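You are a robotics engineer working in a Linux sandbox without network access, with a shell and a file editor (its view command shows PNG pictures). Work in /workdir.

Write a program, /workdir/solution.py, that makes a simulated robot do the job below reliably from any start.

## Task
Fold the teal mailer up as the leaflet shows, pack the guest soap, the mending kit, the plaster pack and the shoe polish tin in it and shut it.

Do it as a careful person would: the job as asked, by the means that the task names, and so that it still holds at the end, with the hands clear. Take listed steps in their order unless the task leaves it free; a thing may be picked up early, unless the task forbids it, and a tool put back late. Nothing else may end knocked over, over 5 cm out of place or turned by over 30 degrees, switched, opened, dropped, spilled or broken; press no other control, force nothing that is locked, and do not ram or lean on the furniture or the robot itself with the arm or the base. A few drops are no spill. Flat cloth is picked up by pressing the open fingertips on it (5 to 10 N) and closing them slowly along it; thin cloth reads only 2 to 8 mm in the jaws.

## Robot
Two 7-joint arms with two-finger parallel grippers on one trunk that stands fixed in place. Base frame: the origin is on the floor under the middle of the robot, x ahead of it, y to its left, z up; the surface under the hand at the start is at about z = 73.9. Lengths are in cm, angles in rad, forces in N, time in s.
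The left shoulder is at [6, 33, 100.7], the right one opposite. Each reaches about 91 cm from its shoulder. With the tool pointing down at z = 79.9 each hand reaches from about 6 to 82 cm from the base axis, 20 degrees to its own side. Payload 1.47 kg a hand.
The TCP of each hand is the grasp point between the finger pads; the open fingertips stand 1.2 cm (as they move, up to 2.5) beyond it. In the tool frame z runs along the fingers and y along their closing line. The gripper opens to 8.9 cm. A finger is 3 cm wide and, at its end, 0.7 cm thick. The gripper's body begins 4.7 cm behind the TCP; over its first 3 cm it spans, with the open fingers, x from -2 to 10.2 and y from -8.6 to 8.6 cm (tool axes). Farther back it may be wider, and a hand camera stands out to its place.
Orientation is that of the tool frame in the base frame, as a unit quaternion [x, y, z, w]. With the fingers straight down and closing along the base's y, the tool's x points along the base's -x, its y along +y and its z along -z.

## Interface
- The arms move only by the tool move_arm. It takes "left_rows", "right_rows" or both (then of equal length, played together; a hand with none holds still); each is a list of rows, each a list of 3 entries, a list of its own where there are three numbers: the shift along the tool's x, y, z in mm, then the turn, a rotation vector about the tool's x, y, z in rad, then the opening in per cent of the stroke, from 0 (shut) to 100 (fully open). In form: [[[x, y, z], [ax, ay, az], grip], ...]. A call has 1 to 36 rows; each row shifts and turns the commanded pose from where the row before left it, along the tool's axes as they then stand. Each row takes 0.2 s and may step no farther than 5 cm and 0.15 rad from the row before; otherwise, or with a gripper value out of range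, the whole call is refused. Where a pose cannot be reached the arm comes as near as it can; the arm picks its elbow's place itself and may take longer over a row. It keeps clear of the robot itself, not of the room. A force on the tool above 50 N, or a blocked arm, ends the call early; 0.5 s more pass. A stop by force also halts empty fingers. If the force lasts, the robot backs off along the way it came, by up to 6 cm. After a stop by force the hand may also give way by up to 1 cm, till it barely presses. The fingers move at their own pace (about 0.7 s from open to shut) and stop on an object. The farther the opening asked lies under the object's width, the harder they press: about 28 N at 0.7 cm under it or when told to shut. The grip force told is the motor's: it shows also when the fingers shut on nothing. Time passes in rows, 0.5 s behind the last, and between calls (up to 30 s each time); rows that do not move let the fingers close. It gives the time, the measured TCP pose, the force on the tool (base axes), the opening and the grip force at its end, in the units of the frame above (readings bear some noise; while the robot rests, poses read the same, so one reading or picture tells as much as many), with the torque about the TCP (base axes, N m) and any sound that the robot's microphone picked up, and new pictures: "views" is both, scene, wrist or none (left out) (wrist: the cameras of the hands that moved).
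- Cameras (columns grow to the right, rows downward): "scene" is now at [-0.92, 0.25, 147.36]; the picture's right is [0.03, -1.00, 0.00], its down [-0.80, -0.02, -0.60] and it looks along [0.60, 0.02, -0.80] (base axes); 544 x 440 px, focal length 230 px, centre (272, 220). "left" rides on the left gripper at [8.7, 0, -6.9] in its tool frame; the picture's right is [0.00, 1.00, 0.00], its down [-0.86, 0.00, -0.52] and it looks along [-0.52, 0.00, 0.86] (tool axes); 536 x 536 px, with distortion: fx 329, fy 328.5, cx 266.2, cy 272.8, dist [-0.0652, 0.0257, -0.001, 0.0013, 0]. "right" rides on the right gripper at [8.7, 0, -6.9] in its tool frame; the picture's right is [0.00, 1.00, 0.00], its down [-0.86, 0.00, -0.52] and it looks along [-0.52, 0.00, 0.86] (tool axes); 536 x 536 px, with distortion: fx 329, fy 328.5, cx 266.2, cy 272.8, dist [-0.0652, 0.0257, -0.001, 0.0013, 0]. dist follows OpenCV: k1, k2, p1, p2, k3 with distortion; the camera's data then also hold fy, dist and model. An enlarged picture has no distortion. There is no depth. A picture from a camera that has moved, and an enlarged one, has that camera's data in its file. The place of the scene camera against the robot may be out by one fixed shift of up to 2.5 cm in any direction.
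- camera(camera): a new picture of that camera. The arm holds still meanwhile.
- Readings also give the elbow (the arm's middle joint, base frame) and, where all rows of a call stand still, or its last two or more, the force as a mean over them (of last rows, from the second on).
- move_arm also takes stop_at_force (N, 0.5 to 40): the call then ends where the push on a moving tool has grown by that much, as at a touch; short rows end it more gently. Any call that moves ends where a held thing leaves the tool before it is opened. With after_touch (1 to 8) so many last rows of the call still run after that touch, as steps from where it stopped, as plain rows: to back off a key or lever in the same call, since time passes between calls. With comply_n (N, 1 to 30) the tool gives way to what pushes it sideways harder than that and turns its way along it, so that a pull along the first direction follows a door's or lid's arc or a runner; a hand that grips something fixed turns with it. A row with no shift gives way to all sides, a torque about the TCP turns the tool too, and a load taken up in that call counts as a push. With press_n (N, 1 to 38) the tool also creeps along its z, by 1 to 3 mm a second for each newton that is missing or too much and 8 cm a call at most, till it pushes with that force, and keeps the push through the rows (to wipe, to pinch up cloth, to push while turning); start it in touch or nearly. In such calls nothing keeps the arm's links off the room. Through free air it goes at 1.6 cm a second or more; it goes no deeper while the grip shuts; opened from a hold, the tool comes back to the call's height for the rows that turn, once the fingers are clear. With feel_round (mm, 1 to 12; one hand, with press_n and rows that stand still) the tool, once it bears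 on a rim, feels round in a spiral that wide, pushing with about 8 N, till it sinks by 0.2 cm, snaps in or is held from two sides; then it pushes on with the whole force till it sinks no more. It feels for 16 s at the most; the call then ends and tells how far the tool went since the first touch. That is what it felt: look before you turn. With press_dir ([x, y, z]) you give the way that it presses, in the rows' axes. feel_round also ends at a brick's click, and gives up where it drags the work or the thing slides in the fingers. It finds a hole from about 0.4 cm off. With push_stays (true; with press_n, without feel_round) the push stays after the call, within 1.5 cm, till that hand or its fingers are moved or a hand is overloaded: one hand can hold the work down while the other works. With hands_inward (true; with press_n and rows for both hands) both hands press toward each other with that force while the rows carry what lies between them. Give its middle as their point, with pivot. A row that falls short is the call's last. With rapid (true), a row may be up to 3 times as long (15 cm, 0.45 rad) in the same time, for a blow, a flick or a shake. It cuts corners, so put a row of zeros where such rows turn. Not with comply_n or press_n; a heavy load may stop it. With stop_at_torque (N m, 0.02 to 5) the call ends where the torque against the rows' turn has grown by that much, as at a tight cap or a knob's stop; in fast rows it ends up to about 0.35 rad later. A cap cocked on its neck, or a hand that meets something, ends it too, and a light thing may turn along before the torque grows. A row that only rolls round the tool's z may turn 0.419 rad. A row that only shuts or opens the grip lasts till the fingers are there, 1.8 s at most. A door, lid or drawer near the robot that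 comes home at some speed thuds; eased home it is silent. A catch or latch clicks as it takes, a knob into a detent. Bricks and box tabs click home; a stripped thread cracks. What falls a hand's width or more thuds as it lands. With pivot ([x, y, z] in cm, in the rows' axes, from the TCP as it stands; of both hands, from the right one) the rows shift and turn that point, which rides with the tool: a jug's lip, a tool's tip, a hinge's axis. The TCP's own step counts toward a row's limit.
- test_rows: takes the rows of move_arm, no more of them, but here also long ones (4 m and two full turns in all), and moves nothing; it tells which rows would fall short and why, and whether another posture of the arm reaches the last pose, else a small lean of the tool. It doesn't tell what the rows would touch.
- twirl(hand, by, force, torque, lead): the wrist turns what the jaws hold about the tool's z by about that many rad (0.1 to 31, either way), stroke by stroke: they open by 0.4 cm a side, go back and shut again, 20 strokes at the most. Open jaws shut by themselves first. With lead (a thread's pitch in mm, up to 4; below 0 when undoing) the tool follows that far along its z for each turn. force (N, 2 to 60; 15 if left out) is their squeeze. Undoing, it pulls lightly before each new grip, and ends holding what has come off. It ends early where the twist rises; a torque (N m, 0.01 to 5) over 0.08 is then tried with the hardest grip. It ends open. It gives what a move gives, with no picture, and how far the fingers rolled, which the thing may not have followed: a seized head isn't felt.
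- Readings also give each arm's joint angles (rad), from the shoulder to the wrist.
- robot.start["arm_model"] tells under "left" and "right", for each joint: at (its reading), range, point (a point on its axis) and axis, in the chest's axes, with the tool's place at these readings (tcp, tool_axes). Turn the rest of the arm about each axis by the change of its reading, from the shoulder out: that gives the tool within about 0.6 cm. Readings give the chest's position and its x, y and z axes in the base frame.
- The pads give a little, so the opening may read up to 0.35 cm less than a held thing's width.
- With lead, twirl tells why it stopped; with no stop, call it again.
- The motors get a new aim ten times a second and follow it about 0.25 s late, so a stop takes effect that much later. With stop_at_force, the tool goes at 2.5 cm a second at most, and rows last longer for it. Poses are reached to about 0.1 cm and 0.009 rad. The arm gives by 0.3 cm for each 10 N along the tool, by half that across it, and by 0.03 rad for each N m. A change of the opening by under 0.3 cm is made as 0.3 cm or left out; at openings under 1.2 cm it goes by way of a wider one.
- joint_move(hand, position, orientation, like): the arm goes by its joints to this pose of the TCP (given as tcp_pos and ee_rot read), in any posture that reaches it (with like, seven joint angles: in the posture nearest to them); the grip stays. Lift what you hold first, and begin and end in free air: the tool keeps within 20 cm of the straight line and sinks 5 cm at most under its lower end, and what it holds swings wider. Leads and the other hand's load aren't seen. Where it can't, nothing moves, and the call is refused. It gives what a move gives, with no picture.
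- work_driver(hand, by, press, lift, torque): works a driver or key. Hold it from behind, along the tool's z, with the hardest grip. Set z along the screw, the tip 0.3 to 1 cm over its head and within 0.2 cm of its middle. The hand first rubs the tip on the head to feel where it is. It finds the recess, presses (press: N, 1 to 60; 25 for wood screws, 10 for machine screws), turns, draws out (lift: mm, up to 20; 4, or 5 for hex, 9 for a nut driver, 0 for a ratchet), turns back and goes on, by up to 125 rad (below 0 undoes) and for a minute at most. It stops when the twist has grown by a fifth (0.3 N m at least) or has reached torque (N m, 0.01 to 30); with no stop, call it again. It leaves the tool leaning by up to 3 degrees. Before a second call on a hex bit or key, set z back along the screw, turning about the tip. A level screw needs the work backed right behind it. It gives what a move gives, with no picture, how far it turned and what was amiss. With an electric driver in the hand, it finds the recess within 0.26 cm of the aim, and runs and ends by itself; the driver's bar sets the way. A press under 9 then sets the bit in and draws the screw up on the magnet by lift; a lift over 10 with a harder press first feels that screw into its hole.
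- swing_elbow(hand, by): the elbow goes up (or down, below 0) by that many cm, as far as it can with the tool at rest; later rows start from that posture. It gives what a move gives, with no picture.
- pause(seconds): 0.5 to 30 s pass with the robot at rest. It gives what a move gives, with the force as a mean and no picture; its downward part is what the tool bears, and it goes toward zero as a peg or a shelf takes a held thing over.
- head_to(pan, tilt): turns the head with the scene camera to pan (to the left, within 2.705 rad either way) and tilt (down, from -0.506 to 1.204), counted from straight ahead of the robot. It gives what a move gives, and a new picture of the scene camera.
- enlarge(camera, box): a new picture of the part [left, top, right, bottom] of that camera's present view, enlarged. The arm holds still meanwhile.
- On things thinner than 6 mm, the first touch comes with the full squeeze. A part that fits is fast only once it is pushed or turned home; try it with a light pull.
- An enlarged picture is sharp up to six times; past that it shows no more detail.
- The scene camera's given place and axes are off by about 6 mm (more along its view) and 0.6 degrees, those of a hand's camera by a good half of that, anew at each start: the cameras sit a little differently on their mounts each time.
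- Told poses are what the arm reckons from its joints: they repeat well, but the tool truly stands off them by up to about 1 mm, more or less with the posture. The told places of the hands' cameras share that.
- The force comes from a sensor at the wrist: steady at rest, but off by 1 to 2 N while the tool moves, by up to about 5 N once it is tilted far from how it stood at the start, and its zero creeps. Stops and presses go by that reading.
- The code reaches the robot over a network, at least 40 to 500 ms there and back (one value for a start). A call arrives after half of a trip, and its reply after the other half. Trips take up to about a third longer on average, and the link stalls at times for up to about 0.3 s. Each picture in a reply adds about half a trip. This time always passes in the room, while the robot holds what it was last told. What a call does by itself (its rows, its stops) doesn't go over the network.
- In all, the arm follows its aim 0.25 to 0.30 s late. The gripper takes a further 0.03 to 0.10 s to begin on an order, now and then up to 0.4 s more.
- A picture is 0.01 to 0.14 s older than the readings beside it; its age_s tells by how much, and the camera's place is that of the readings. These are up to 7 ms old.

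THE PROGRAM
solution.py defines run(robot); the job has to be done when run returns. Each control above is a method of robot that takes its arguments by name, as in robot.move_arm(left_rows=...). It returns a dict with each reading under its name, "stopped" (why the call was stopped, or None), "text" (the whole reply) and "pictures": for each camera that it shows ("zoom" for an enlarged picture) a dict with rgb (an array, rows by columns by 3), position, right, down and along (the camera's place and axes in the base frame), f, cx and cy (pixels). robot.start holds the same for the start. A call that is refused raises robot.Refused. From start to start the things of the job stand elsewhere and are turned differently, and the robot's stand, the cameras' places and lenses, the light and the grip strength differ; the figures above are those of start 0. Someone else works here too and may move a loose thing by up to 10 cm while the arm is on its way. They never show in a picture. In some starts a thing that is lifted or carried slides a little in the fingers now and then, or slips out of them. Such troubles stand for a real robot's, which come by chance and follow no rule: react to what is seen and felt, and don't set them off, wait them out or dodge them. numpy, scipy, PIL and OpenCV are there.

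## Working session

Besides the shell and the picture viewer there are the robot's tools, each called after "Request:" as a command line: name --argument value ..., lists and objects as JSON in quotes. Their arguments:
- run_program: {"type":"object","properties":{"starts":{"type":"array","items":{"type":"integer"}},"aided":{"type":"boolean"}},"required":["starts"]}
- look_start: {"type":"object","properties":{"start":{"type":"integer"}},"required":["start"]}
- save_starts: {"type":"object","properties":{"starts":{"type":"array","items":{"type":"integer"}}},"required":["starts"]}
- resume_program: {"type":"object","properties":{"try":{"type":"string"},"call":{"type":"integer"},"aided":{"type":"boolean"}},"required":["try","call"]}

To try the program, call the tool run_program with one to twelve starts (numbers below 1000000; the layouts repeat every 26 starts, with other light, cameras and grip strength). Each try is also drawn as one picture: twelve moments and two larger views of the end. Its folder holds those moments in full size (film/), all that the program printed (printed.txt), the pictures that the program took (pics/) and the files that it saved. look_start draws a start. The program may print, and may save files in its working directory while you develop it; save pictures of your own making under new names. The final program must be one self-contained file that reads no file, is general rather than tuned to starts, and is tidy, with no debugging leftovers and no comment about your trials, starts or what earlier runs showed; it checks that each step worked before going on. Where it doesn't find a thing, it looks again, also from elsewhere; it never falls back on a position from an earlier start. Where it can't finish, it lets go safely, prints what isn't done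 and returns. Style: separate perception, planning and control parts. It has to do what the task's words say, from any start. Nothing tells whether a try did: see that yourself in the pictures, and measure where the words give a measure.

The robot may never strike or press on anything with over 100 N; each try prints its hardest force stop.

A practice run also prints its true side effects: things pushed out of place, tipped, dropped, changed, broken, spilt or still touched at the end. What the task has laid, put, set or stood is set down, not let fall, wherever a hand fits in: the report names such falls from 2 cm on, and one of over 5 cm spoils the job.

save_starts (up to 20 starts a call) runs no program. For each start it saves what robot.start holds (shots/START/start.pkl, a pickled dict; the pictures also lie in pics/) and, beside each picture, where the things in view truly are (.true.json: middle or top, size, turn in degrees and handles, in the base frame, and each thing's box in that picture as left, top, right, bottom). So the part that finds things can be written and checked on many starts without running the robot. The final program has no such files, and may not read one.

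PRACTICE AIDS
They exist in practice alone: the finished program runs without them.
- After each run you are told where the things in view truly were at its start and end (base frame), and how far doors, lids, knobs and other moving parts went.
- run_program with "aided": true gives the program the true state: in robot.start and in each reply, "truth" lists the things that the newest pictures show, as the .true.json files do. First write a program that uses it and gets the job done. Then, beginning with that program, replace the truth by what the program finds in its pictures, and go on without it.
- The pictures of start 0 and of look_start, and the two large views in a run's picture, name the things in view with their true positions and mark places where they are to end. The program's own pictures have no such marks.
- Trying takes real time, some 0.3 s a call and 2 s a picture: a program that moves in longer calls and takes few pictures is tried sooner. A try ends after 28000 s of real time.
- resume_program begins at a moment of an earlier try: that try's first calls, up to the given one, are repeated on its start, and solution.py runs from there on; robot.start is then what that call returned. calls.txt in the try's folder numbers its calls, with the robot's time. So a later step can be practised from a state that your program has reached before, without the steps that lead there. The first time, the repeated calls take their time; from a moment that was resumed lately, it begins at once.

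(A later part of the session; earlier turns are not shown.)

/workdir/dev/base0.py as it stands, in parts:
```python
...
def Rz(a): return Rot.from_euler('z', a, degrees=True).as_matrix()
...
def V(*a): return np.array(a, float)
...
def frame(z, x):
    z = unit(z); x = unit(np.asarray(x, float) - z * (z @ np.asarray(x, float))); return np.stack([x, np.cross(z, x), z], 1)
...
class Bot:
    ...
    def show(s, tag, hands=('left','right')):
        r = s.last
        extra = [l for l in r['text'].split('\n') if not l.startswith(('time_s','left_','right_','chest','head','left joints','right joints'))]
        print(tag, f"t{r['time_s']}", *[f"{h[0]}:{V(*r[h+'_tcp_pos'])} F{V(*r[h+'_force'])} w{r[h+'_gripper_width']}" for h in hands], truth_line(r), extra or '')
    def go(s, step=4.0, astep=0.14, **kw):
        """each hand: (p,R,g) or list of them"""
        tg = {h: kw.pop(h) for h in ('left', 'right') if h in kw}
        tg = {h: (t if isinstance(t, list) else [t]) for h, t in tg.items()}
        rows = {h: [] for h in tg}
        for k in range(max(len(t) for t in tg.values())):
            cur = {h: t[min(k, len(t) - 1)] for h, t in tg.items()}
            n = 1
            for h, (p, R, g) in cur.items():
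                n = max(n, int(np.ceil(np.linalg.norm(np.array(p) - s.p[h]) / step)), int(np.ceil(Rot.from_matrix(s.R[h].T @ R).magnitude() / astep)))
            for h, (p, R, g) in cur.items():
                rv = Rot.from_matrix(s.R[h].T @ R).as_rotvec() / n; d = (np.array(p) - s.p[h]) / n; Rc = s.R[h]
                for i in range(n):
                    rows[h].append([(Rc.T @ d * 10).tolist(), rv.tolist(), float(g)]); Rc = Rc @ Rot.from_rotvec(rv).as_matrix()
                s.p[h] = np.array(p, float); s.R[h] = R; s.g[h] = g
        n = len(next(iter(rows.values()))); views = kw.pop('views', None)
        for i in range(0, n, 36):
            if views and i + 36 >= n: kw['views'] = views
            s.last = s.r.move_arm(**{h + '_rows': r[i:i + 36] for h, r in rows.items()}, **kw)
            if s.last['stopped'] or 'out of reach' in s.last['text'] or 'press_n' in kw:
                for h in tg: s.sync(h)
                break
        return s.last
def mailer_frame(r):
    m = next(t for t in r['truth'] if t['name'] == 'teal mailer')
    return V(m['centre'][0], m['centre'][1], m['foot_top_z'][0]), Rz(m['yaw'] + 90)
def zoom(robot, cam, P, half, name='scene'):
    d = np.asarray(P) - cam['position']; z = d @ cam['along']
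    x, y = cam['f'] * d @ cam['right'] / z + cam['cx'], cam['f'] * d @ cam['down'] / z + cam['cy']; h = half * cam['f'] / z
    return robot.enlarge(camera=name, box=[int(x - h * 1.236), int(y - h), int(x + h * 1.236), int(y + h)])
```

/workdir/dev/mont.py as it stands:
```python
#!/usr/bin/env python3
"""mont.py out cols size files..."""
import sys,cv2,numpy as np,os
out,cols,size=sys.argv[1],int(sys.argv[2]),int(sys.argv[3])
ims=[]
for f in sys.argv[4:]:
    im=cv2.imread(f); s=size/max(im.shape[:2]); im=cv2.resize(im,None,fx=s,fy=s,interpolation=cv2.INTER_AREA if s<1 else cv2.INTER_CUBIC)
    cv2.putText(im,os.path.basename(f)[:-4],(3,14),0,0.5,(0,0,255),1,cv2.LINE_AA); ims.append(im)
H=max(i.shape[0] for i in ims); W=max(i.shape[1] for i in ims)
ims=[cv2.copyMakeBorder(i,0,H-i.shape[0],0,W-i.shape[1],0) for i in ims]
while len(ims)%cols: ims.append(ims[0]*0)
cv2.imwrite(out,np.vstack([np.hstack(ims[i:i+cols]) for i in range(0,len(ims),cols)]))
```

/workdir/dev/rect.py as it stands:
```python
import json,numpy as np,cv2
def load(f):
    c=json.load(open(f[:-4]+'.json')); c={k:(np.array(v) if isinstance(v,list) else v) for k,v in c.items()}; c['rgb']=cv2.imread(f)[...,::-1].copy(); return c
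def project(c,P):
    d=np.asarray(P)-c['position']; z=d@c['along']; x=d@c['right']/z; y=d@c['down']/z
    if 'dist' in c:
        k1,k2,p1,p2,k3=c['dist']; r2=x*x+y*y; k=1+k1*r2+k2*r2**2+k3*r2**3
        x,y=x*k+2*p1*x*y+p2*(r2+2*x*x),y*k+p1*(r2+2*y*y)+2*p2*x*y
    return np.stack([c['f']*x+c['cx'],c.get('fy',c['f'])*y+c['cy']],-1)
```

Request:
run_program --starts '[0]' --aided true

```text
start 0: the program ran to its end; ended at 25 s after 22 calls; force stops 0; side effects: none; picture: runs/004_start0/film.png
truly, at the start (base frame, cm): teal mailer middle [50.1, 3.7, 74.0], turned -86.0 degrees; guest soap middle [52.0, 36.0, 74.8], turned 112.0 degrees; teal mailer inside top [50.5, 3.7, 74.2], turned -86.0 degrees; mending kit middle [61.9, 24.0, 74.7], turned 136.0 degrees; plaster pack middle [44.0, -29.6, 74.7], turned -74.0 degrees; shoe polish tin middle [64.4, -31.6, 74.7], turned -98.0 degrees; teal mailer left inner wall middle [48.8, 23.0, 74.0], turned to 0.0 degrees (shut 90.0, open 0.0); teal mailer left wall top middle [49.0, 19.7, 74.0], turned to 0.0 degrees (shut 90.0, open 0.0); teal mailer left outer wall middle [49.2, 16.3, 74.0], turned to -0.0 degrees (shut 90.0, open 0.0); teal mailer left front ear middle [41.0, 14.7, 74.0], turned to -0.0 degrees (shut 90.0, open 0.0); teal mailer left back ear middle [57.6, 15.9, 74.0], turned to 0.0 degrees (shut 90.0, open 0.0); teal mailer left lid wing middle [66.1, 15.5, 74.0], turned to 0.0 degrees (shut 90.0, open 0.0); teal mailer front wall middle [41.7, 3.1, 74.0], turned to 0.0 degrees (shut 90.0, open 0.0); teal mailer right front ear middle [42.7, -8.5, 74.0], turned to -0.0 degrees (shut 90.0, open 0.0); teal mailer back wall middle [58.6, 4.3, 74.0], turned to -0.0 degrees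 (shut 90.0, open 0.0); teal mailer right wall top middle [51.3, -12.3, 74.0], turned to 0.0 degrees (shut 90.0, open 0.0)
truly, at the end (base frame, cm): teal mailer middle [50.1, 3.7, 74.0], turned -86.0 degrees; guest soap middle [52.0, 36.0, 74.8], turned 112.0 degrees; teal mailer inside top [50.5, 3.7, 74.2], turned -86.0 degrees; mending kit middle [61.9, 24.0, 74.7], turned 136.0 degrees; plaster pack middle [44.0, -29.6, 74.7], turned -74.0 degrees; shoe polish tin middle [64.4, -31.6, 74.7], turned -98.0 degrees; teal mailer front wall middle [41.7, 3.1, 74.0], turned to 0.0 degrees (shut 90.0, open 0.0); teal mailer right front ear middle [42.7, -8.5, 74.0], turned to -0.0 degrees (shut 90.0, open 0.0); teal mailer left front ear middle [41.0, 14.7, 74.0], turned to -0.0 degrees (shut 90.0, open 0.0); teal mailer right outer wall middle [51.0, -8.9, 74.0], turned to -0.0 degrees (shut 90.0, open 0.0); teal mailer right wall top middle [51.3, -12.3, 74.0], turned to 0.0 degrees (shut 90.0, open 0.0); teal mailer right inner wall middle [51.5, -15.6, 74.0], turned to 0.0 degrees (shut 90.0, open 0.0); teal mailer left outer wall middle [49.2, 16.3, 74.0], turned to -0.0 degrees (shut 90.0, open 0.0); teal mailer back wall middle [58.6, 4.3, 74.0], turned to -0.0 degrees (shut 90.0, open 0.0); teal mailer right back ear middle [59.2, -7.3, 74.0], turned to 0.0 degrees (shut 90.0, open 0.0); teal mailer left wall top middle [49.0, 19.7, 74.0], turned to 0.0 degrees (shut 90.0, open 0.0)
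truly, parts that move: teal mailer left inner wall turns from 90 (shut) to 0 (open) degrees: 0 at the start, 0 to 0 on the way, 0 at the end; teal mailer left wall top turns from 90 (shut) to 0 (open) degrees: 0 at the start, 0 to 0 on the way, 0 at the end; teal mailer left outer wall turns from 90 (shut) to 0 (open) degrees: -0 at the start, -0 to -0 on the way, -0 at the end; teal mailer left front ear turns from 90 (shut) to 0 (open) degrees: -0 at the start, -0 to -0 on the way, -0 at the end; teal mailer left back ear turns from 90 (shut) to 0 (open) degrees: 0 at the start, 0 to 0 on the way, 0 at the end; teal mailer left lid wing turns from 90 (shut) to 0 (open) degrees: 0 at the start, 0 to 0 on the way, 0 at the end; teal mailer front wall turns from 90 (shut) to 0 (open) degrees: 0 at the start, 0 to 0 on the way, 0 at the end; teal mailer right front ear turns from 90 (shut) to 0 (open) degrees: -0 at the start, -0 to -0 on the way, -0 at the end
{'position': array([  0.12,   0.01, 148.73]), 'right': array([ 0., -1.,  0.]), 'down': array([-0.71, -0.  , -0.71]), 'along': array([ 0.71,  0.  , -0.71]), 'f': 230.2, 'cx': 272.0, 'cy': 220.0, 'age_s': 0.04}
g t8.2 l:[ 41.59   8.6  106.11] F[-0.4  0.8  0. ] w8.88 M[50.1, 3.7, 74.0] y-86 t0  ['left hand out of reach, approached as far as the arm can: row 1 (row 1: joint 7 at its end (1 is at the shoulder); short by 1.2 cm and 0.105 rad)']
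[0.515, 0.649, -0.213, 0.518]
g t11.1 l:[ 41.64   8.05 106.17] F[0.2 0.5 0. ] w4.48 M[50.1, 3.7, 74.0] y-86 t0  ['left hand out of reach, approached as far as the arm can: row 1 (row 1: joint 7 at its end (1 is at the shoulder); short by 1.1 cm and 0.087 rad)']
[0.521, 0.631, -0.219, 0.531]
g t14.5 l:[ 38.95  -0.02 109.86] F[-0.2  1.   0.1] w0.0 M[50.1, 3.7, 74.0] y-86 t0  
[0.655, 0.268, -0.27, 0.653]
g t18.8 l:[ 38.97  -0.01 110.18] F[ 0.3  1.  -0.2] w8.88 M[50.1, 3.7, 74.0] y-86 t0  ['left hand out of reach, approached as far as the arm can: row 1 (row 1: joint 5, 7 at its end (1 is at the shoulder); short by 0.1 cm and 0.122 rad)']
[0.708, -0.045, 0.043, 0.703]
g t21.2 l:[ 38.86  -0.02 110.3 ] F[ 0.2  1.2 -0.2] w4.52 M[50.1, 3.7, 74.0] y-86 t0  ['left hand out of reach, approached as far as the arm can: row 1 (row 1: joint 5, 7 at its end (1 is at the shoulder); short by 0.2 cm and 0.122 rad)']
[0.713, -0.048, 0.046, 0.698]
g t24.1 l:[ 38.85  -0.03 110.38] F[ 0.1  1.3 -0.4] w0.0 M[50.1, 3.7, 74.0] y-86 t0  ['left hand out of reach, approached as far as the arm can: row 1 (row 1: joint 5, 7 at its end (1 is at the shoulder); short by 0.2 cm and 0.122 rad)']
[0.713, -0.049, 0.048, 0.698]
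20.532103300094604
```

```bash
cd /workdir; P=runs/004_start0/pics; dev/mont.py /tmp/a.png 4 480 $P/*zoom.png
```

```text
(no output)
```

View /tmp/a.png

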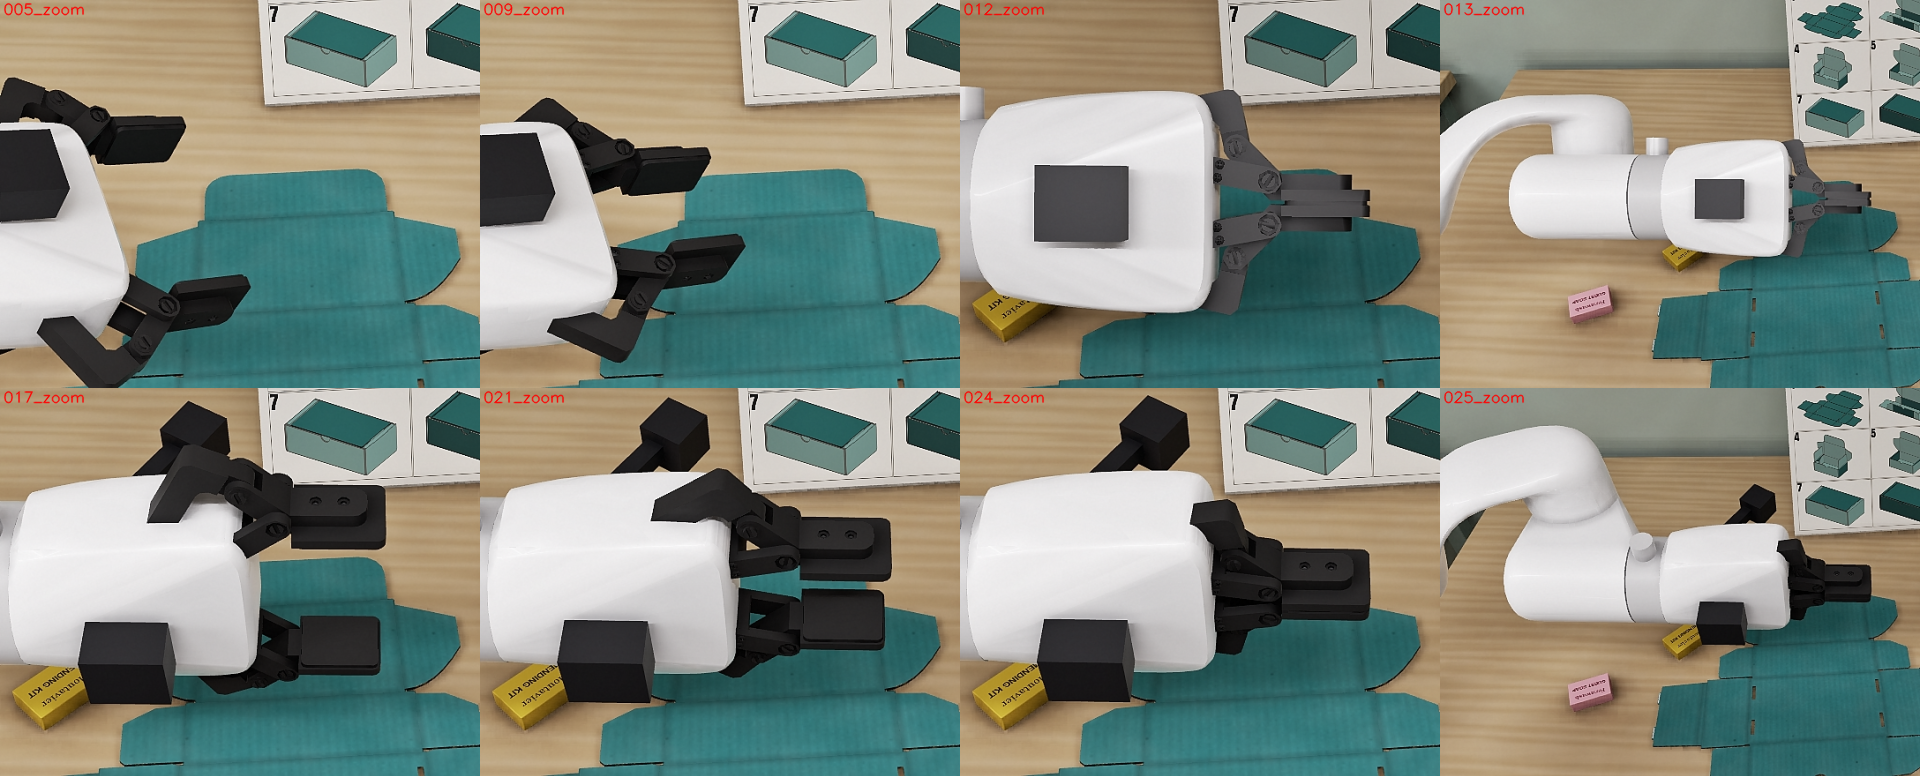

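```bash
cd /workdir; cat > /tmp/b.py <<'E'
import sys; sys.path.insert(0,'dev')
from rect import *
from scipy.spatial.transform import Rotation as Rot
def view(f,p,q,ax,S,zr,wr,off=0):
    R=Rot.from_quat(q).as_matrix(); c=load(f'runs/004_start0/pics/{f}_zoom.png')
    z=np.arange(zr[0],zr[1],1/S); w=np.arange(wr[0],wr[1],1/S); W,Z=np.meshgrid(w,z,indexing='ij')
    P=np.array(p)+Z[...,None]*R[:,2]+W[...,None]*R[:,ax]+off*R[:,1-ax]
    m=project(c,P).astype(np.float32)-0.5; im=cv2.remap(c['rgb'],m[...,0],m[...,1],cv2.INTER_CUBIC)
    im=(255*(im/255.)**0.6).astype(np.uint8)
    for k in range(zr[0],zr[1]):
        for j in range(wr[0],wr[1]): cv2.circle(im,(int((k-zr[0])*S),int((j-wr[0])*S)),3 if k==0 and j==0 else 1,(255,0,0) if (k%5==0 or j%5==0) else (255,255,0),-1)
    return im
a=view('012',[38.95,-.02,109.86],[0.655,0.268,-0.27,0.653],1,40,(-17,4),(-7,7))
b=view('013',[38.95,-.02,109.86],[0.655,0.268,-0.27,0.653],1,20,(-38,4),(-12,12))
c=view('024',[38.85,-.03,110.38],[0.713,-0.049,0.048,0.698],0,40,(-17,4),(-7,7))
d=view('025',[38.85,-.03,110.38],[0.713,-0.049,0.048,0.698],0,20,(-38,4),(-9,15))
cv2.imwrite('/tmp/a.png',np.vstack([np.hstack([a,c]),np.hstack([b,d])])[...,::-1])
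E
python3 /tmp/b.py
```

```text
(no output)
```

View /tmp/a.png

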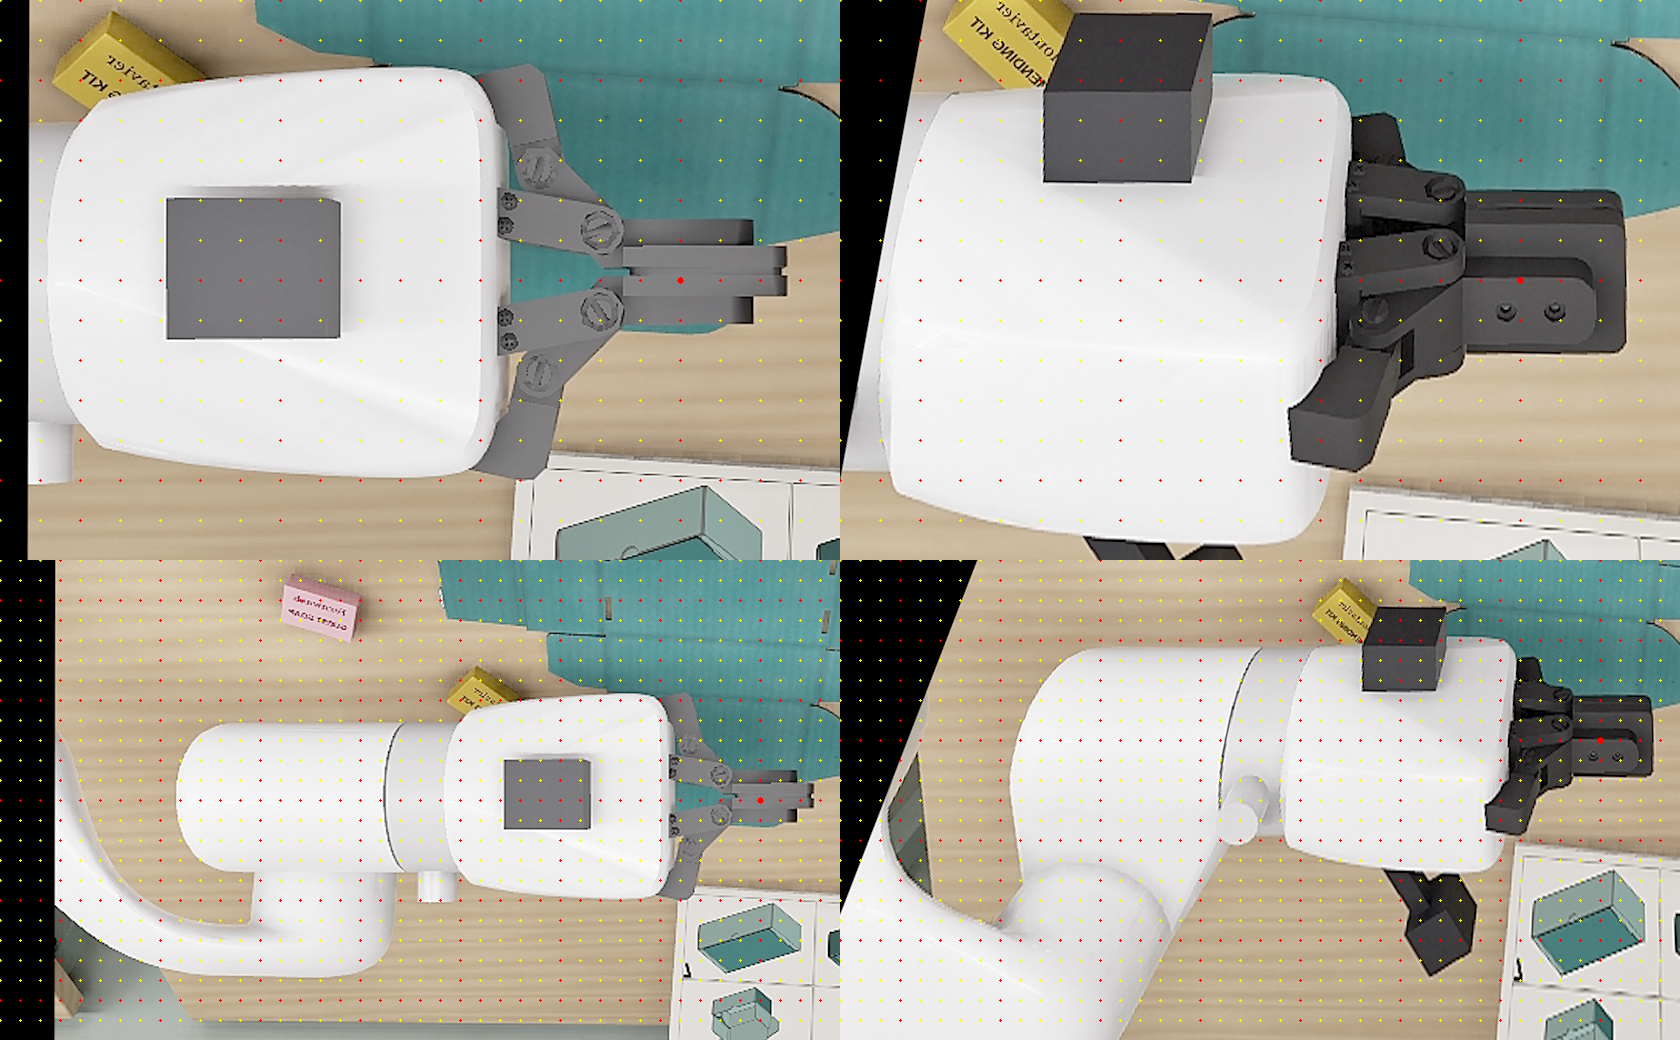

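```bash
cd /workdir
cat >> dev/base0.py <<'E'
def tipz(g):
    return -3.0 + np.sqrt(5.5**2 - (g * 0.0444 - 0.89)**2)
E
cat dev/base0.py > solution.py; cat >> solution.py <<'E'
def run(robot):
    t0=time.time()
    b = Bot(robot)
    c, M = mailer_frame(robot.start)
    def P(p, R, g, off=(0,0)):
        R = M @ R
        return (c + M @ V(*p) - R @ V(off[0], off[1], tipz(g)), R, g)
    RL = frame([0,-np.sin(.5),-np.cos(.5)], [0,1,0])
    RR = frame([0,0,-1], [0,-1,0])   # y = z x x = (-1,0,0)
    b.go(left=P([3.5,6.5,8],RL,0), right=P([-13,-6,12],RR,0)); b.show('above')
    b.go(left=P([3.5,6.5,1.3],RL,0), right=P([-12.8,-6,0.6],RR,0)); b.show('near')
    b.go(left=[(b.p['left'],b.R['left'],0)]*8, press_n=12, push_stays=True); b.show('press')
    b.go(right=P([-12.8,-6,-0.5],RR,0), step=0.1, stop_at_force=2); b.show('table')
    b.go(right=P([-12.8,-6,0.06],RR,0)); b.show('up')
    b.go(right=P([-11.5,-6,0.06],RR,0), step=0.1, stop_at_force=3); b.show('edge')
    q = M.T @ (b.p['right'] - c); print(q)
    L = -5.4 - (q[0] + 0.65); print('L', L)
    def arc(a, L): a=np.radians(a); return P([-5.4 - L*np.cos(a) - 0.15*np.sin(a), -6, 0.06 + L*np.sin(a)], RR, 0, (0,-0.65))
    for a in (5,10,20,30,45):
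        b.go(right=arc(a, L - 0.004*a), step=0.3); b.show(f'a{a}')
    cam = robot.start['pictures']['scene']
    zoom(robot, cam, c, 20)
    def release(tag):
        p = b.p['right'].copy()
        b.go(right=(p - M@V(7,0,0), b.R['right'], 0), step=1); b.show(tag)
        b.last = robot.pause(seconds=5); b.show(' +5s')
    def arc2(a): a=np.radians(a); return P([-5.4 - 4.5*np.cos(a) - 0.15*np.sin(a), -6, 0.15 + 4.5*np.sin(a)-0.15*np.cos(a)], RR, 0, (0,-0.65))
    b.go(right=P([-5.4-6.1*.5-.13,-6,4.3],RR,0,(0,-.65)), step=0.5); b.show('60')
    for a in (90,):
        b.go(right=arc2(a), step=0.5); b.show(f'a{a}')
    b.last = robot.pause(seconds=2); b.show('hold')
    release('rel')
    b.last = robot.pause(seconds=20); b.show(' +20s')
    zoom(robot, cam, c, 20)
    print(time.time()-t0)
E
```

```text
(no output)
```

Request:
run_program --starts '[0]' --aided true

```text
start 0: the program ran to its end; ended at 84 s after 22 calls; force stops 0; side effects: none; picture: runs/005_start0/film.png
truly, at the start (base frame, cm): teal mailer middle [50.1, 3.7, 74.0], turned -86.0 degrees; guest soap middle [52.0, 36.0, 74.8], turned 112.0 degrees; teal mailer inside top [50.5, 3.7, 74.2], turned -86.0 degrees; mending kit middle [61.9, 24.0, 74.7], turned 136.0 degrees; plaster pack middle [44.0, -29.6, 74.7], turned -74.0 degrees; shoe polish tin middle [64.4, -31.6, 74.7], turned -98.0 degrees; teal mailer left inner wall middle [48.8, 23.0, 74.0], turned to 0.0 degrees (shut 90.0, open 0.0); teal mailer left wall top middle [49.0, 19.7, 74.0], turned to 0.0 degrees (shut 90.0, open 0.0); teal mailer left outer wall middle [49.2, 16.3, 74.0], turned to -0.0 degrees (shut 90.0, open 0.0); teal mailer left front ear middle [41.0, 14.7, 74.0], turned to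 -0.0 degrees (shut 90.0, open 0.0); teal mailer left back ear middle [57.6, 15.9, 74.0], turned to 0.0 degrees (shut 90.0, open 0.0); teal mailer left lid wing middle [66.1, 15.5, 74.0], turned to 0.0 degrees (shut 90.0, open 0.0); teal mailer front wall middle [41.7, 3.1, 74.0], turned to 0.0 degrees (shut 90.0, open 0.0); teal mailer right front ear middle [42.7, -8.5, 74.0], turned to -0.0 degrees (shut 90.0, open 0.0); teal mailer back wall middle [58.6, 4.3, 74.0], turned to -0.0 degrees (shut 90.0, open 0.0); teal mailer right wall top middle [51.3, -12.3, 74.0], turned to 0.0 degrees (shut 90.0, open 0.0)
truly, at the end (base frame, cm): teal mailer middle [50.1, 3.7, 74.0], turned -86.0 degrees; guest soap middle [52.0, 36.0, 74.8], turned 112.0 degrees; teal mailer inside top [50.5, 3.7, 74.2], turned -86.0 degrees; mending kit middle [61.9, 24.0, 74.7], turned 136.0 degrees; plaster pack middle [44.0, -29.6, 74.7], turned -74.0 degrees; teal mailer left outer wall middle [49.2, 16.3, 74.0], turned to -0.0 degrees (shut 90.0, open 0.0); teal mailer left back ear middle [57.6, 15.9, 74.0], turned to 0.0 degrees (shut 90.0, open 0.0); teal mailer left wall top middle [49.0, 19.7, 74.0], turned to 0.0 degrees (shut 90.0, open 0.0); teal mailer right front ear middle [42.7, -8.5, 74.0], turned to -0.0 degrees (shut 90.0, open 0.0); teal mailer front wall middle [41.7, 3.1, 74.0], turned to 0.0 degrees (shut 90.0, open 0.0); teal mailer left inner wall middle [48.8, 23.0, 74.0], turned to 0.0 degrees (shut 90.0, open 0.0); teal mailer left front ear middle [41.0, 14.7, 74.0], turned to -0.0 degrees (shut 90.0, open 0.0); teal mailer back wall middle [58.6, 4.3, 74.0], turned to -0.0 degrees (shut 90.0, open 0.0); teal mailer left lid wing middle [66.1, 15.5, 74.0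], turned to 0.0 degrees (shut 90.0, open 0.0); teal mailer lid middle [66.8, 4.9, 74.0], turned to -0.0 degrees (shut 90.0, open 0.0); teal mailer right back ear middle [59.2, -7.3, 74.0], turned to 0.0 degrees (shut 90.0, open 0.0)
truly, parts that move: teal mailer left inner wall turns from 90 (shut) to 0 (open) degrees: 0 at the start, 0 to 0 on the way, 0 at the end; teal mailer left wall top turns from 90 (shut) to 0 (open) degrees: 0 at the start, 0 to 0 on the way, 0 at the end; teal mailer left outer wall turns from 90 (shut) to 0 (open) degrees: -0 at the start, -0 to -0 on the way, -0 at the end; teal mailer left front ear turns from 90 (shut) to 0 (open) degrees: -0 at the start, -0 to -0 on the way, -0 at the end; teal mailer left back ear turns from 90 (shut) to 0 (open) degrees: 0 at the start, 0 to 0 on the way, 0 at the end; teal mailer left lid wing turns from 90 (shut) to 0 (open) degrees: 0 at the start, 0 to 0 on the way, 0 at the end; teal mailer front wall turns from 90 (shut) to 0 (open) degrees: 0 at the start, 0 to 0 on the way, 0 at the end; teal mailer right front ear turns from 90 (shut) to 0 (open) degrees: -0 at the start, -0 to -0 on the way, -0 at the end
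 l:[51.67 14.   83.15] F[-0.3  0.4 -0.1] w0.0 r:[38.   -3.86 76.31] F[ 0.3 -0.1  0. ] w0.0 M[50.1, 3.7, 74.0] y-86 t0  ["stopped in row 6 (right hand): the force on the tool changed by as much as was asked; the commanded pose now lies on the row's line, as far along as the tool got"]
[-12.6   -6.7    2.41]
L 6.547883949649462
a5 t42.7 l:[51.67 14.   83.15] F[-0.3  0.4  0. ] w0.0 r:[37.81 -3.68 76.43] F[0.5 0.  0.2] w0.0 M[50.1, 3.7, 74.0] y-86 t0  ['right hand out of reach, approached as far as the arm can: row 2 (row 2: joint 7 at its end (1 is at the shoulder); short by 0.3 cm and 0.035 rad)']
a10 t44.5 l:[51.67 14.   83.15] F[-0.3  0.4  0. ] w0.0 r:[38.22 -3.89 76.73] F[ 0.5  0.4 -0.2] w0.0 M[50.1, 3.7, 74.0] y-86 t0  
a20 t46.2 l:[51.67 14.01 83.15] F[-0.3  0.3  0. ] w0.0 r:[38.62 -4.   77.76] F[ 0.3  0.6 -0.2] w0.0 M[50.1, 3.7, 74.0] y-86 t0  
a30 t47.4 l:[51.67 14.   83.15] F[-0.4  0.4  0.1] w0.0 r:[38.82 -4.05 77.99] F[ 0.   0.3 -0.1] w0.0 M[50.1, 3.7, 74.0] y-86 t0  ['right hand out of reach, approached as far as the arm can: row 2 (row 2: joint 7 at its end (1 is at the shoulder); short by 0.4 cm and 0.017 rad)']
a45 t48.6 l:[51.67 14.   83.15] F[-0.3  0.3  0. ] w0.0 r:[39.01 -4.14 78.22] F[0.4 0.2 0.3] w0.0 M[50.1, 3.7, 74.0] y-86 t0  ['right hand out of reach, approached as far as the arm can: row 2 (row 2: joint 7 at its end (1 is at the shoulder); short by 0.4 cm and 0.017 rad)']
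60 t50.4 l:[51.67 14.01 83.15] F[-0.3  0.6  0.1] w0.0 r:[39.24 -4.01 78.58] F[ 0.4  0.  -0.2] w0.0 M[50.1, 3.7, 74.0] y-86 t0  ['right hand out of reach, approached as far as the arm can: row 3 (row 3: joint 7 at its end (1 is at the shoulder); short by 0.6 cm and 0.035 rad)']
a90 t51.5 l:[51.67 14.   83.15] F[-0.3  0.5  0.1] w0.0 r:[39.38 -3.97 78.65] F[-0.1  0.1  0. ] w0.0 M[50.1, 3.7, 74.0] y-86 t0  ['right hand out of reach, approached as far as the arm can: row 1 (row 1: joint 7 at its end (1 is at the shoulder); short by 0.3 cm and 0.0 rad)']
hold t54.2 l:[51.67 14.   83.15] F[-0.3  0.7  0.1] w0.0 r:[39.37 -3.98 78.62] F[ 0.   0.1 -0.1] w0.0 M[50.1, 3.7, 74.0] y-86 t0  
rel t56.4 l:[51.67 14.   83.15] F[-0.3  0.7  0.1] w0.0 r:[32.39 -4.39 78.63] F[0.4 0.1 0.1] w0.0 M[50.1, 3.7, 74.0] y-86 t0  
 +5s t62.4 l:[51.67 14.   83.15] F[-0.3  0.7  0. ] w0.0 r:[32.4  -4.4  78.61] F[0.4 0.1 0.1] w0.0 M[50.1, 3.7, 74.0] y-86 t0  
 +20s t83.1 l:[51.67 14.   83.15] F[-0.3  0.6 -0.1] w0.0 r:[32.4  -4.4  78.61] F[0.2 0.1 0.2] w0.0 M[50.1, 3.7, 74.0] y-86 t0  
65.38377356529236
```

```bash
cd /workdir; head -5 runs/005_start0/printed.txt | cut -c1-500
python3 - <<'E'
s=open('/workdir/dev/base0.py').read()
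a=s.index("            n = 1\n"); b=s.index("        n = len(next(iter")
s=s[:a]+'''            n = 1; ends = {}
            for h, (p, R, g) in cur.items():
                ends[h] = split(s.R[h], h), split(R, h)
                n = max(n, int(np.ceil(np.linalg.norm(np.array(p) - s.p[h]) / step)), int(np.ceil((np.linalg.norm((ends[h][0]-ends[h][1])[:2]) + abs(ends[h][0][2]-ends[h][1][2])) / astep)))
            for h, (p, R, g) in cur.items():
                d = (np.array(p) - s.p[h]) / n; Rc = s.R[h]
                for i in range(1, n + 1):
                    Rn = join(ends[h][0] + (ends[h][1] - ends[h][0]) * i / n)
                    rows[h].append([(Rc.T @ d * 10).tolist(), Rot.from_matrix(Rc.T @ Rn).as_rotvec().tolist(), float(g)]); Rc = Rn
                s.p[h] = np.array(p, float); s.R[h] = R; s.g[h] = g
'''+s[b:]
s+='''
def split(R, h):
    z = R[:, 2]; ax = np.cross([0, 0, -1.0], z); n = np.linalg.norm(ax)
    t = ax / n * np.arctan2(n, -z[2]) if n > 1e-9 else ax
    x = Rot.from_rotvec(-t).apply(R[:, 0]); mid = np.radians(30 if h == 'right' else -30)
    return V(t[0], t[1], mid + (np.arctan2(x[1], x[0]) - mid + np.pi) % (2 * np.pi) - np.pi)
def join(a):
    return Rot.from_rotvec([a[0], a[1], 0]).as_matrix() @ Rz(np.degrees(a[2])) @ np.diag([1.0, -1, -1])
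'''
open('/workdir/dev/base0.py','w').write(s)
t=open('/workdir/solution.py').read()
open('/workdir/solution.py','w').write(s+t[t.index('def run(robot)'):])
E
```

```text
above t2.7 l:[51.13 15.94 88.44] F[0.  0.2 0.1] w0.0 r:[37.49 -5.28 93.22] F[0.1 0.1 0.2] w0.0 M[50.1, 3.7, 74.0] y-86 t0  ['left hand out of reach, approached as far as the arm can: row 9 (row 9: joint 7 at its end (1 is at the shoulder); short by 1.1 cm and 0.087 rad)']
near t3.7 l:[51.11 15.75 88.24] F[0.2 0.1 0.3] w0.0 r:[37.57 -4.92 89.96] F[0.6 0.1 0.2] w0.0 M[50.1, 3.7, 74.0] y-86 t0  ['left hand out of reach, approached as far as the arm can: row 1 (row 1: joint 7 at its end (1 is at the shoulder); short by 2.1 cm and 0.087 rad)']
press t6.1 l:[51.56 14.49 84.59] F[0.  0.3 0.5] w0.0 r:[37.59 -4.91 90.  ] F[ 0.2 -0.1 -0.1] w0.0 M[50.1, 3.7, 74.0] y-86 t0  
table t38.0 l:[51.67 14.   83.15] F[-0.2  0.4  0.2] w0.0 r:[38.14 -4.22 76.3 ] F[ 0.   0.6 -0.1] w0.0 M[50.1, 3.7, 74.0] y-86 t0  ["stopped in row 34 (right hand): the force on the tool changed by as much as was asked; the commanded pose now lies on the row's line, as far along as the tool got"]
up t39.1 l:[51.67 14.   83.15] F[-0.1  0.4  0.2] w0.0 r:[38.13 -4.2  76.32] F[ 0.7  0.1 -0.4] w0.0 M[50.1, 3.7, 74.0] y-86 t0  ['right hand out of reach, approached as far as the arm can: row 1 (row 1: joint 7 at its end (1 is at the shoulder); short by 1.1 cm and 0.105 rad)']
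```

Request:
run_program --starts '[0]' --aided true

```text
start 0: the program ran to its end; ended at 63 s after 20 calls; force stops 0; side effects: guest mailer is still touched; picture: runs/006_start0/film.png
truly, at the start (base frame, cm): teal mailer middle [50.1, 3.7, 74.0], turned -86.0 degrees; guest soap middle [52.0, 36.0, 74.8], turned 112.0 degrees; teal mailer inside top [50.5, 3.7, 74.2], turned -86.0 degrees; mending kit middle [61.9, 24.0, 74.7], turned 136.0 degrees; plaster pack middle [44.0, -29.6, 74.7], turned -74.0 degrees; shoe polish tin middle [64.4, -31.6, 74.7], turned -98.0 degrees; teal mailer left inner wall middle [48.8, 23.0, 74.0], turned to 0.0 degrees (shut 90.0, open 0.0); teal mailer left wall top middle [49.0, 19.7, 74.0], turned to 0.0 degrees (shut 90.0, open 0.0); teal mailer left outer wall middle [49.2, 16.3, 74.0], turned to -0.0 degrees (shut 90.0, open 0.0); teal mailer left front ear middle [41.0, 14.7, 74.0], turned to -0.0 degrees (shut 90.0, open 0.0); teal mailer left back ear middle [57.6, 15.9, 74.0], turned to 0.0 degrees (shut 90.0, open 0.0); teal mailer left lid wing middle [66.1, 15.5, 74.0], turned to 0.0 degrees (shut 90.0, open 0.0); teal mailer front wall middle [41.7, 3.1, 74.0], turned to 0.0 degrees (shut 90.0, open 0.0); teal mailer right front ear middle [42.7, -8.5, 74.0], turned to -0.0 degrees (shut 90.0, open 0.0); teal mailer back wall middle [58.6, 4.3, 74.0], turned to -0.0 degrees (shut 90.0, open 0.0); teal mailer right wall top middle [51.3, -12.3, 74.0], turned to 0.0 degrees (shut 90.0, open 0.0)
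truly, at the end (base frame, cm): teal mailer middle [50.3, 3.5, 74.0], turned -86.0 degrees; guest soap middle [52.0, 36.0, 74.8], turned 112.0 degrees; teal mailer inside top [50.7, 3.5, 74.2], turned -86.0 degrees; mending kit middle [61.9, 24.0, 74.7], turned 136.0 degrees; plaster pack middle [44.0, -29.6, 74.7], turned -74.0 degrees; teal mailer left outer wall middle [49.4, 16.1, 74.0], turned to 0.0 degrees (shut 90.0, open 0.0); teal mailer left back ear middle [57.8, 15.7, 74.0], turned to 0.0 degrees (shut 90.0, open 0.0); teal mailer back wall middle [58.8, 4.1, 74.0], turned to 0.0 degrees (shut 90.0, open 0.0); teal mailer left wall top middle [49.2, 19.5, 74.0], turned to -0.0 degrees (shut 90.0, open 0.0); teal mailer front wall middle [41.9, 2.9, 74.0], turned to -0.0 degrees (shut 90.0, open 0.0); teal mailer right front ear middle [42.9, -8.7, 74.0], turned to 0.0 degrees (shut 90.0, open 0.0); teal mailer left inner wall middle [48.9, 22.8, 74.0], turned to -0.0 degrees (shut 90.0, open 0.0); teal mailer left front ear middle [41.2, 14.5, 74.0], turned to 0.0 degrees (shut 90.0, open 0.0); teal mailer left lid wing middle [66.3, 15.4, 74.0], turned to 0.0 degrees (shut 90.0, open 0.0); teal mailer lid middle [67.0, 4.7, 74.0], turned to -0.0 degrees (shut 90.0, open 0.0); teal mailer right outer wall middle [51.2, -9.1, 74.0], turned to -0.0 degrees (shut 90.0, open 0.0)
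truly, parts that move: teal mailer left inner wall turns from 90 (shut) to 0 (open) degrees: 0 at the start, 0 to 0 on the way, -0 at the end; teal mailer left wall top turns from 90 (shut) to 0 (open) degrees: 0 at the start, 0 to 0 on the way, -0 at the end; teal mailer left outer wall turns from 90 (shut) to 0 (open) degrees: -0 at the start, -0 to -0 on the way, 0 at the end; teal mailer left front ear turns from 90 (shut) to 0 (open) degrees: -0 at the start, -0 to -0 on the way, 0 at the end; teal mailer left back ear turns from 90 (shut) to 0 (open) degrees: 0 at the start, 0 to 0 on the way, 0 at the end; teal mailer left lid wing turns from 90 (shut) to 0 (open) degrees: 0 at the start, 0 to 0 on the way, 0 at the end; teal mailer front wall turns from 90 (shut) to 0 (open) degrees: 0 at the start, 0 to 0 on the way, -0 at the end; teal mailer right front ear turns from 90 (shut) to 0 (open) degrees: -0 at the start, -0 to -0 on the way, 0 at the end
2 0.2 0. ] w0.0 M[50.1, 3.7, 74.0] y-86 t0  
near t10.5 l:[53.02 11.66 77.27] F[-0.1  0.8  0. ] w0.0 r:[37.79 -3.18 77.09] F[ 0.3  1.1 -0.4] w0.0 M[50.1, 3.7, 74.0] y-86 t0  
press t12.9 l:[53.13 11.31 76.99] F[-3.4  3.6 11.4] w0.0 r:[37.67 -3.2  77.04] F[-0.1  0.3 -0.1] w0.0 M[50.3, 3.6, 74.0] y-86 t0  
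table t15.7 l:[53.14 11.3  76.99] F[-3.2  3.5 11.2] w0.0 r:[37.65 -3.16 76.29] F[ 0.2 -0.1  0. ] w0.0 M[50.3, 3.6, 74.0] y-86 t0  ["stopped in row 10 (right hand): the force on the tool changed by as much as was asked; the commanded pose now lies on the row's line, as far along as the tool got"]
up t16.7 l:[53.14 11.3  76.99] F[-3.2  3.4 11.2] w0.0 r:[37.88 -3.24 76.41] F[0.  0.2 0. ] w0.0 M[50.3, 3.6, 74.0] y-86 t0  
edge t19.8 l:[53.15 11.29 76.99] F[-3.   3.4 11.1] w0.0 r:[38.6  -3.22 76.38] F[ 0.4  0.6 -0.2] w0.0 M[50.3, 3.6, 74.0] y-86 t0  ["stopped in row 11 (right hand): the force on the tool changed by as much as was asked; the commanded pose now lies on the row's line, as far along as the tool got"]
[-11.95  -6.1    2.48]
L 5.904701376297327
a5 t20.9 l:[53.15 11.29 76.99] F[-2.6  3.1 10.6] w0.0 r:[38.6  -3.03 76.95] F[0.3 0.2 0. ] w0.0 M[50.3, 3.6, 74.0] y-86 t0  
a10 t22.1 l:[53.16 11.28 76.99] F[-3.2  3.5 11.2] w0.0 r:[38.64 -3.07 77.41] F[ 0.1  0.1 -0.2] w0.0 M[50.3, 3.6, 74.0] y-86 t0  
a20 t23.8 l:[53.16 11.28 76.99] F[-3.2  3.5 11.2] w0.0 r:[38.99 -3.02 78.4 ] F[ 0.2  0.3 -0.1] w0.0 M[50.3, 3.5, 74.0] y-86 t0  
a30 t25.4 l:[53.16 11.28 76.99] F[-3.1  3.5 11.1] w0.0 r:[39.41 -2.97 79.27] F[ 0.   0.1 -0.3] w0.0 M[50.3, 3.5, 74.0] y-86 t0  
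a45 t27.2 l:[53.17 11.28 76.99] F[-2.9  3.4 10.8] w0.0 r:[40.38 -2.94 80.48] F[-0.3  0.3  0. ] w0.0 M[50.3, 3.5, 74.0] y-86 t0  
60 t28.8 l:[53.17 11.27 76.99] F[-3.   3.4 10.9] w0.0 r:[41.33 -2.94 80.6 ] F[0.3 0.2 0.1] w0.0 M[50.3, 3.5, 74.0] y-86 t0  
a90 t31.0 l:[53.17 11.27 76.99] F[-2.8  3.4 11. ] w0.0 r:[44.37 -2.69 81.05] F[ 0.3  0.1 -0.1] w0.0 M[50.3, 3.5, 74.0] y-86 t0  
hold t33.7 l:[53.17 11.27 76.99] F[-2.8  3.3 10.9] w0.0 r:[44.34 -2.69 81.04] F[ 0.4  0.3 -0.1] w0.0 M[50.3, 3.5, 74.0] y-86 t0  
rel t35.9 l:[53.18 11.26 76.99] F[-2.6  3.4 10.7] w0.0 r:[37.34 -3.17 81.02] F[ 0.3 -0.2 -0.4] w0.0 M[50.3, 3.5, 74.0] y-86 t0  
 +5s t41.7 l:[53.18 11.26 76.99] F[-2.5  3.2 10.7] w0.0 r:[37.37 -3.17 81.  ] F[ 0.2 -0.1 -0.2] w0.0 M[50.3, 3.5, 74.0] y-86 t0  
 +20s t62.5 l:[53.19 11.25 77.  ] F[-2.2  2.8 12.3] w0.0 r:[37.37 -3.17 81.01] F[ 0.4  0.  -0.1] w0.0 M[50.3, 3.5, 74.0] y-86 t0  
83.62880086898804
```

```bash
cd /workdir; cat dev/base0.py > solution.py; cat >> solution.py <<'E'
def run(robot):
    t0=time.time()
    b = Bot(robot)
    c, M = mailer_frame(robot.start)
    def P(p, R, g, off=(0,0)):
        R = M @ R
        return (c + M @ V(*p) - R @ V(off[0], off[1], tipz(g)), R, g)
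    RL = frame([0,-np.sin(.5),-np.cos(.5)], [0,1,0])
    RR = frame([0,0,-1], [0,-1,0])   # y = z x x = (-1,0,0)
    sh=lambda t: b.show(t,['right'])
    b.go(left=P([3.5,6.5,8],RL,0), right=P([-13,-6,12],RR,0))
    b.go(left=P([3.5,6.5,0.8],RL,0), right=P([-12.6,-6,0.6],RR,0))
    b.go(left=[(b.p['left'],b.R['left'],0)]*6, press_n=12, push_stays=True, press_dir=(b.R['left'].T@V(0,0,-1)).tolist()); b.show('press',['left'])
    b.go(right=P([-12.6,-6,0.0],RR,0), step=0.2); sh('table')
    def arc(a, L): a=np.radians(a); return P([-5.4 - L*np.cos(a) - 0.15*np.sin(a), -6, 0.0 + L*np.sin(a)], RR, 0, (0,-0.65))
    b.go(right=arc(0,5.9), step=0.2); sh('edge')
    for a in (5,10,20,30,45):
        b.go(right=arc(a, 5.9 - 0.004*a), step=0.3); sh(f'a{a}')
    cam = robot.start['pictures']['scene']
    def release(tag):
        p = b.p['right'].copy()
        b.go(right=(p - M@V(7,0,0), b.R['right'], 0), step=1); sh(tag)
        b.last = robot.pause(seconds=5); sh(' +5s')
    def arc2(a): a=np.radians(a); return P([-5.4 - 4.5*np.cos(a) - 0.15*np.sin(a), -6, 0.15 + 4.5*np.sin(a)-0.15*np.cos(a)], RR, 0, (0,-0.65))
    b.go(right=P([-5.4-6.1*.5-.13,-6,4.3],RR,0,(0,-.65)), step=0.5); sh('60')
    for a in (90,):
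        b.go(right=arc2(a), step=0.5); sh(f'a{a}')
    release('rel')
    zoom(robot, cam, c, 20)
    print(time.time()-t0)
E
```

```text
(no output)
```

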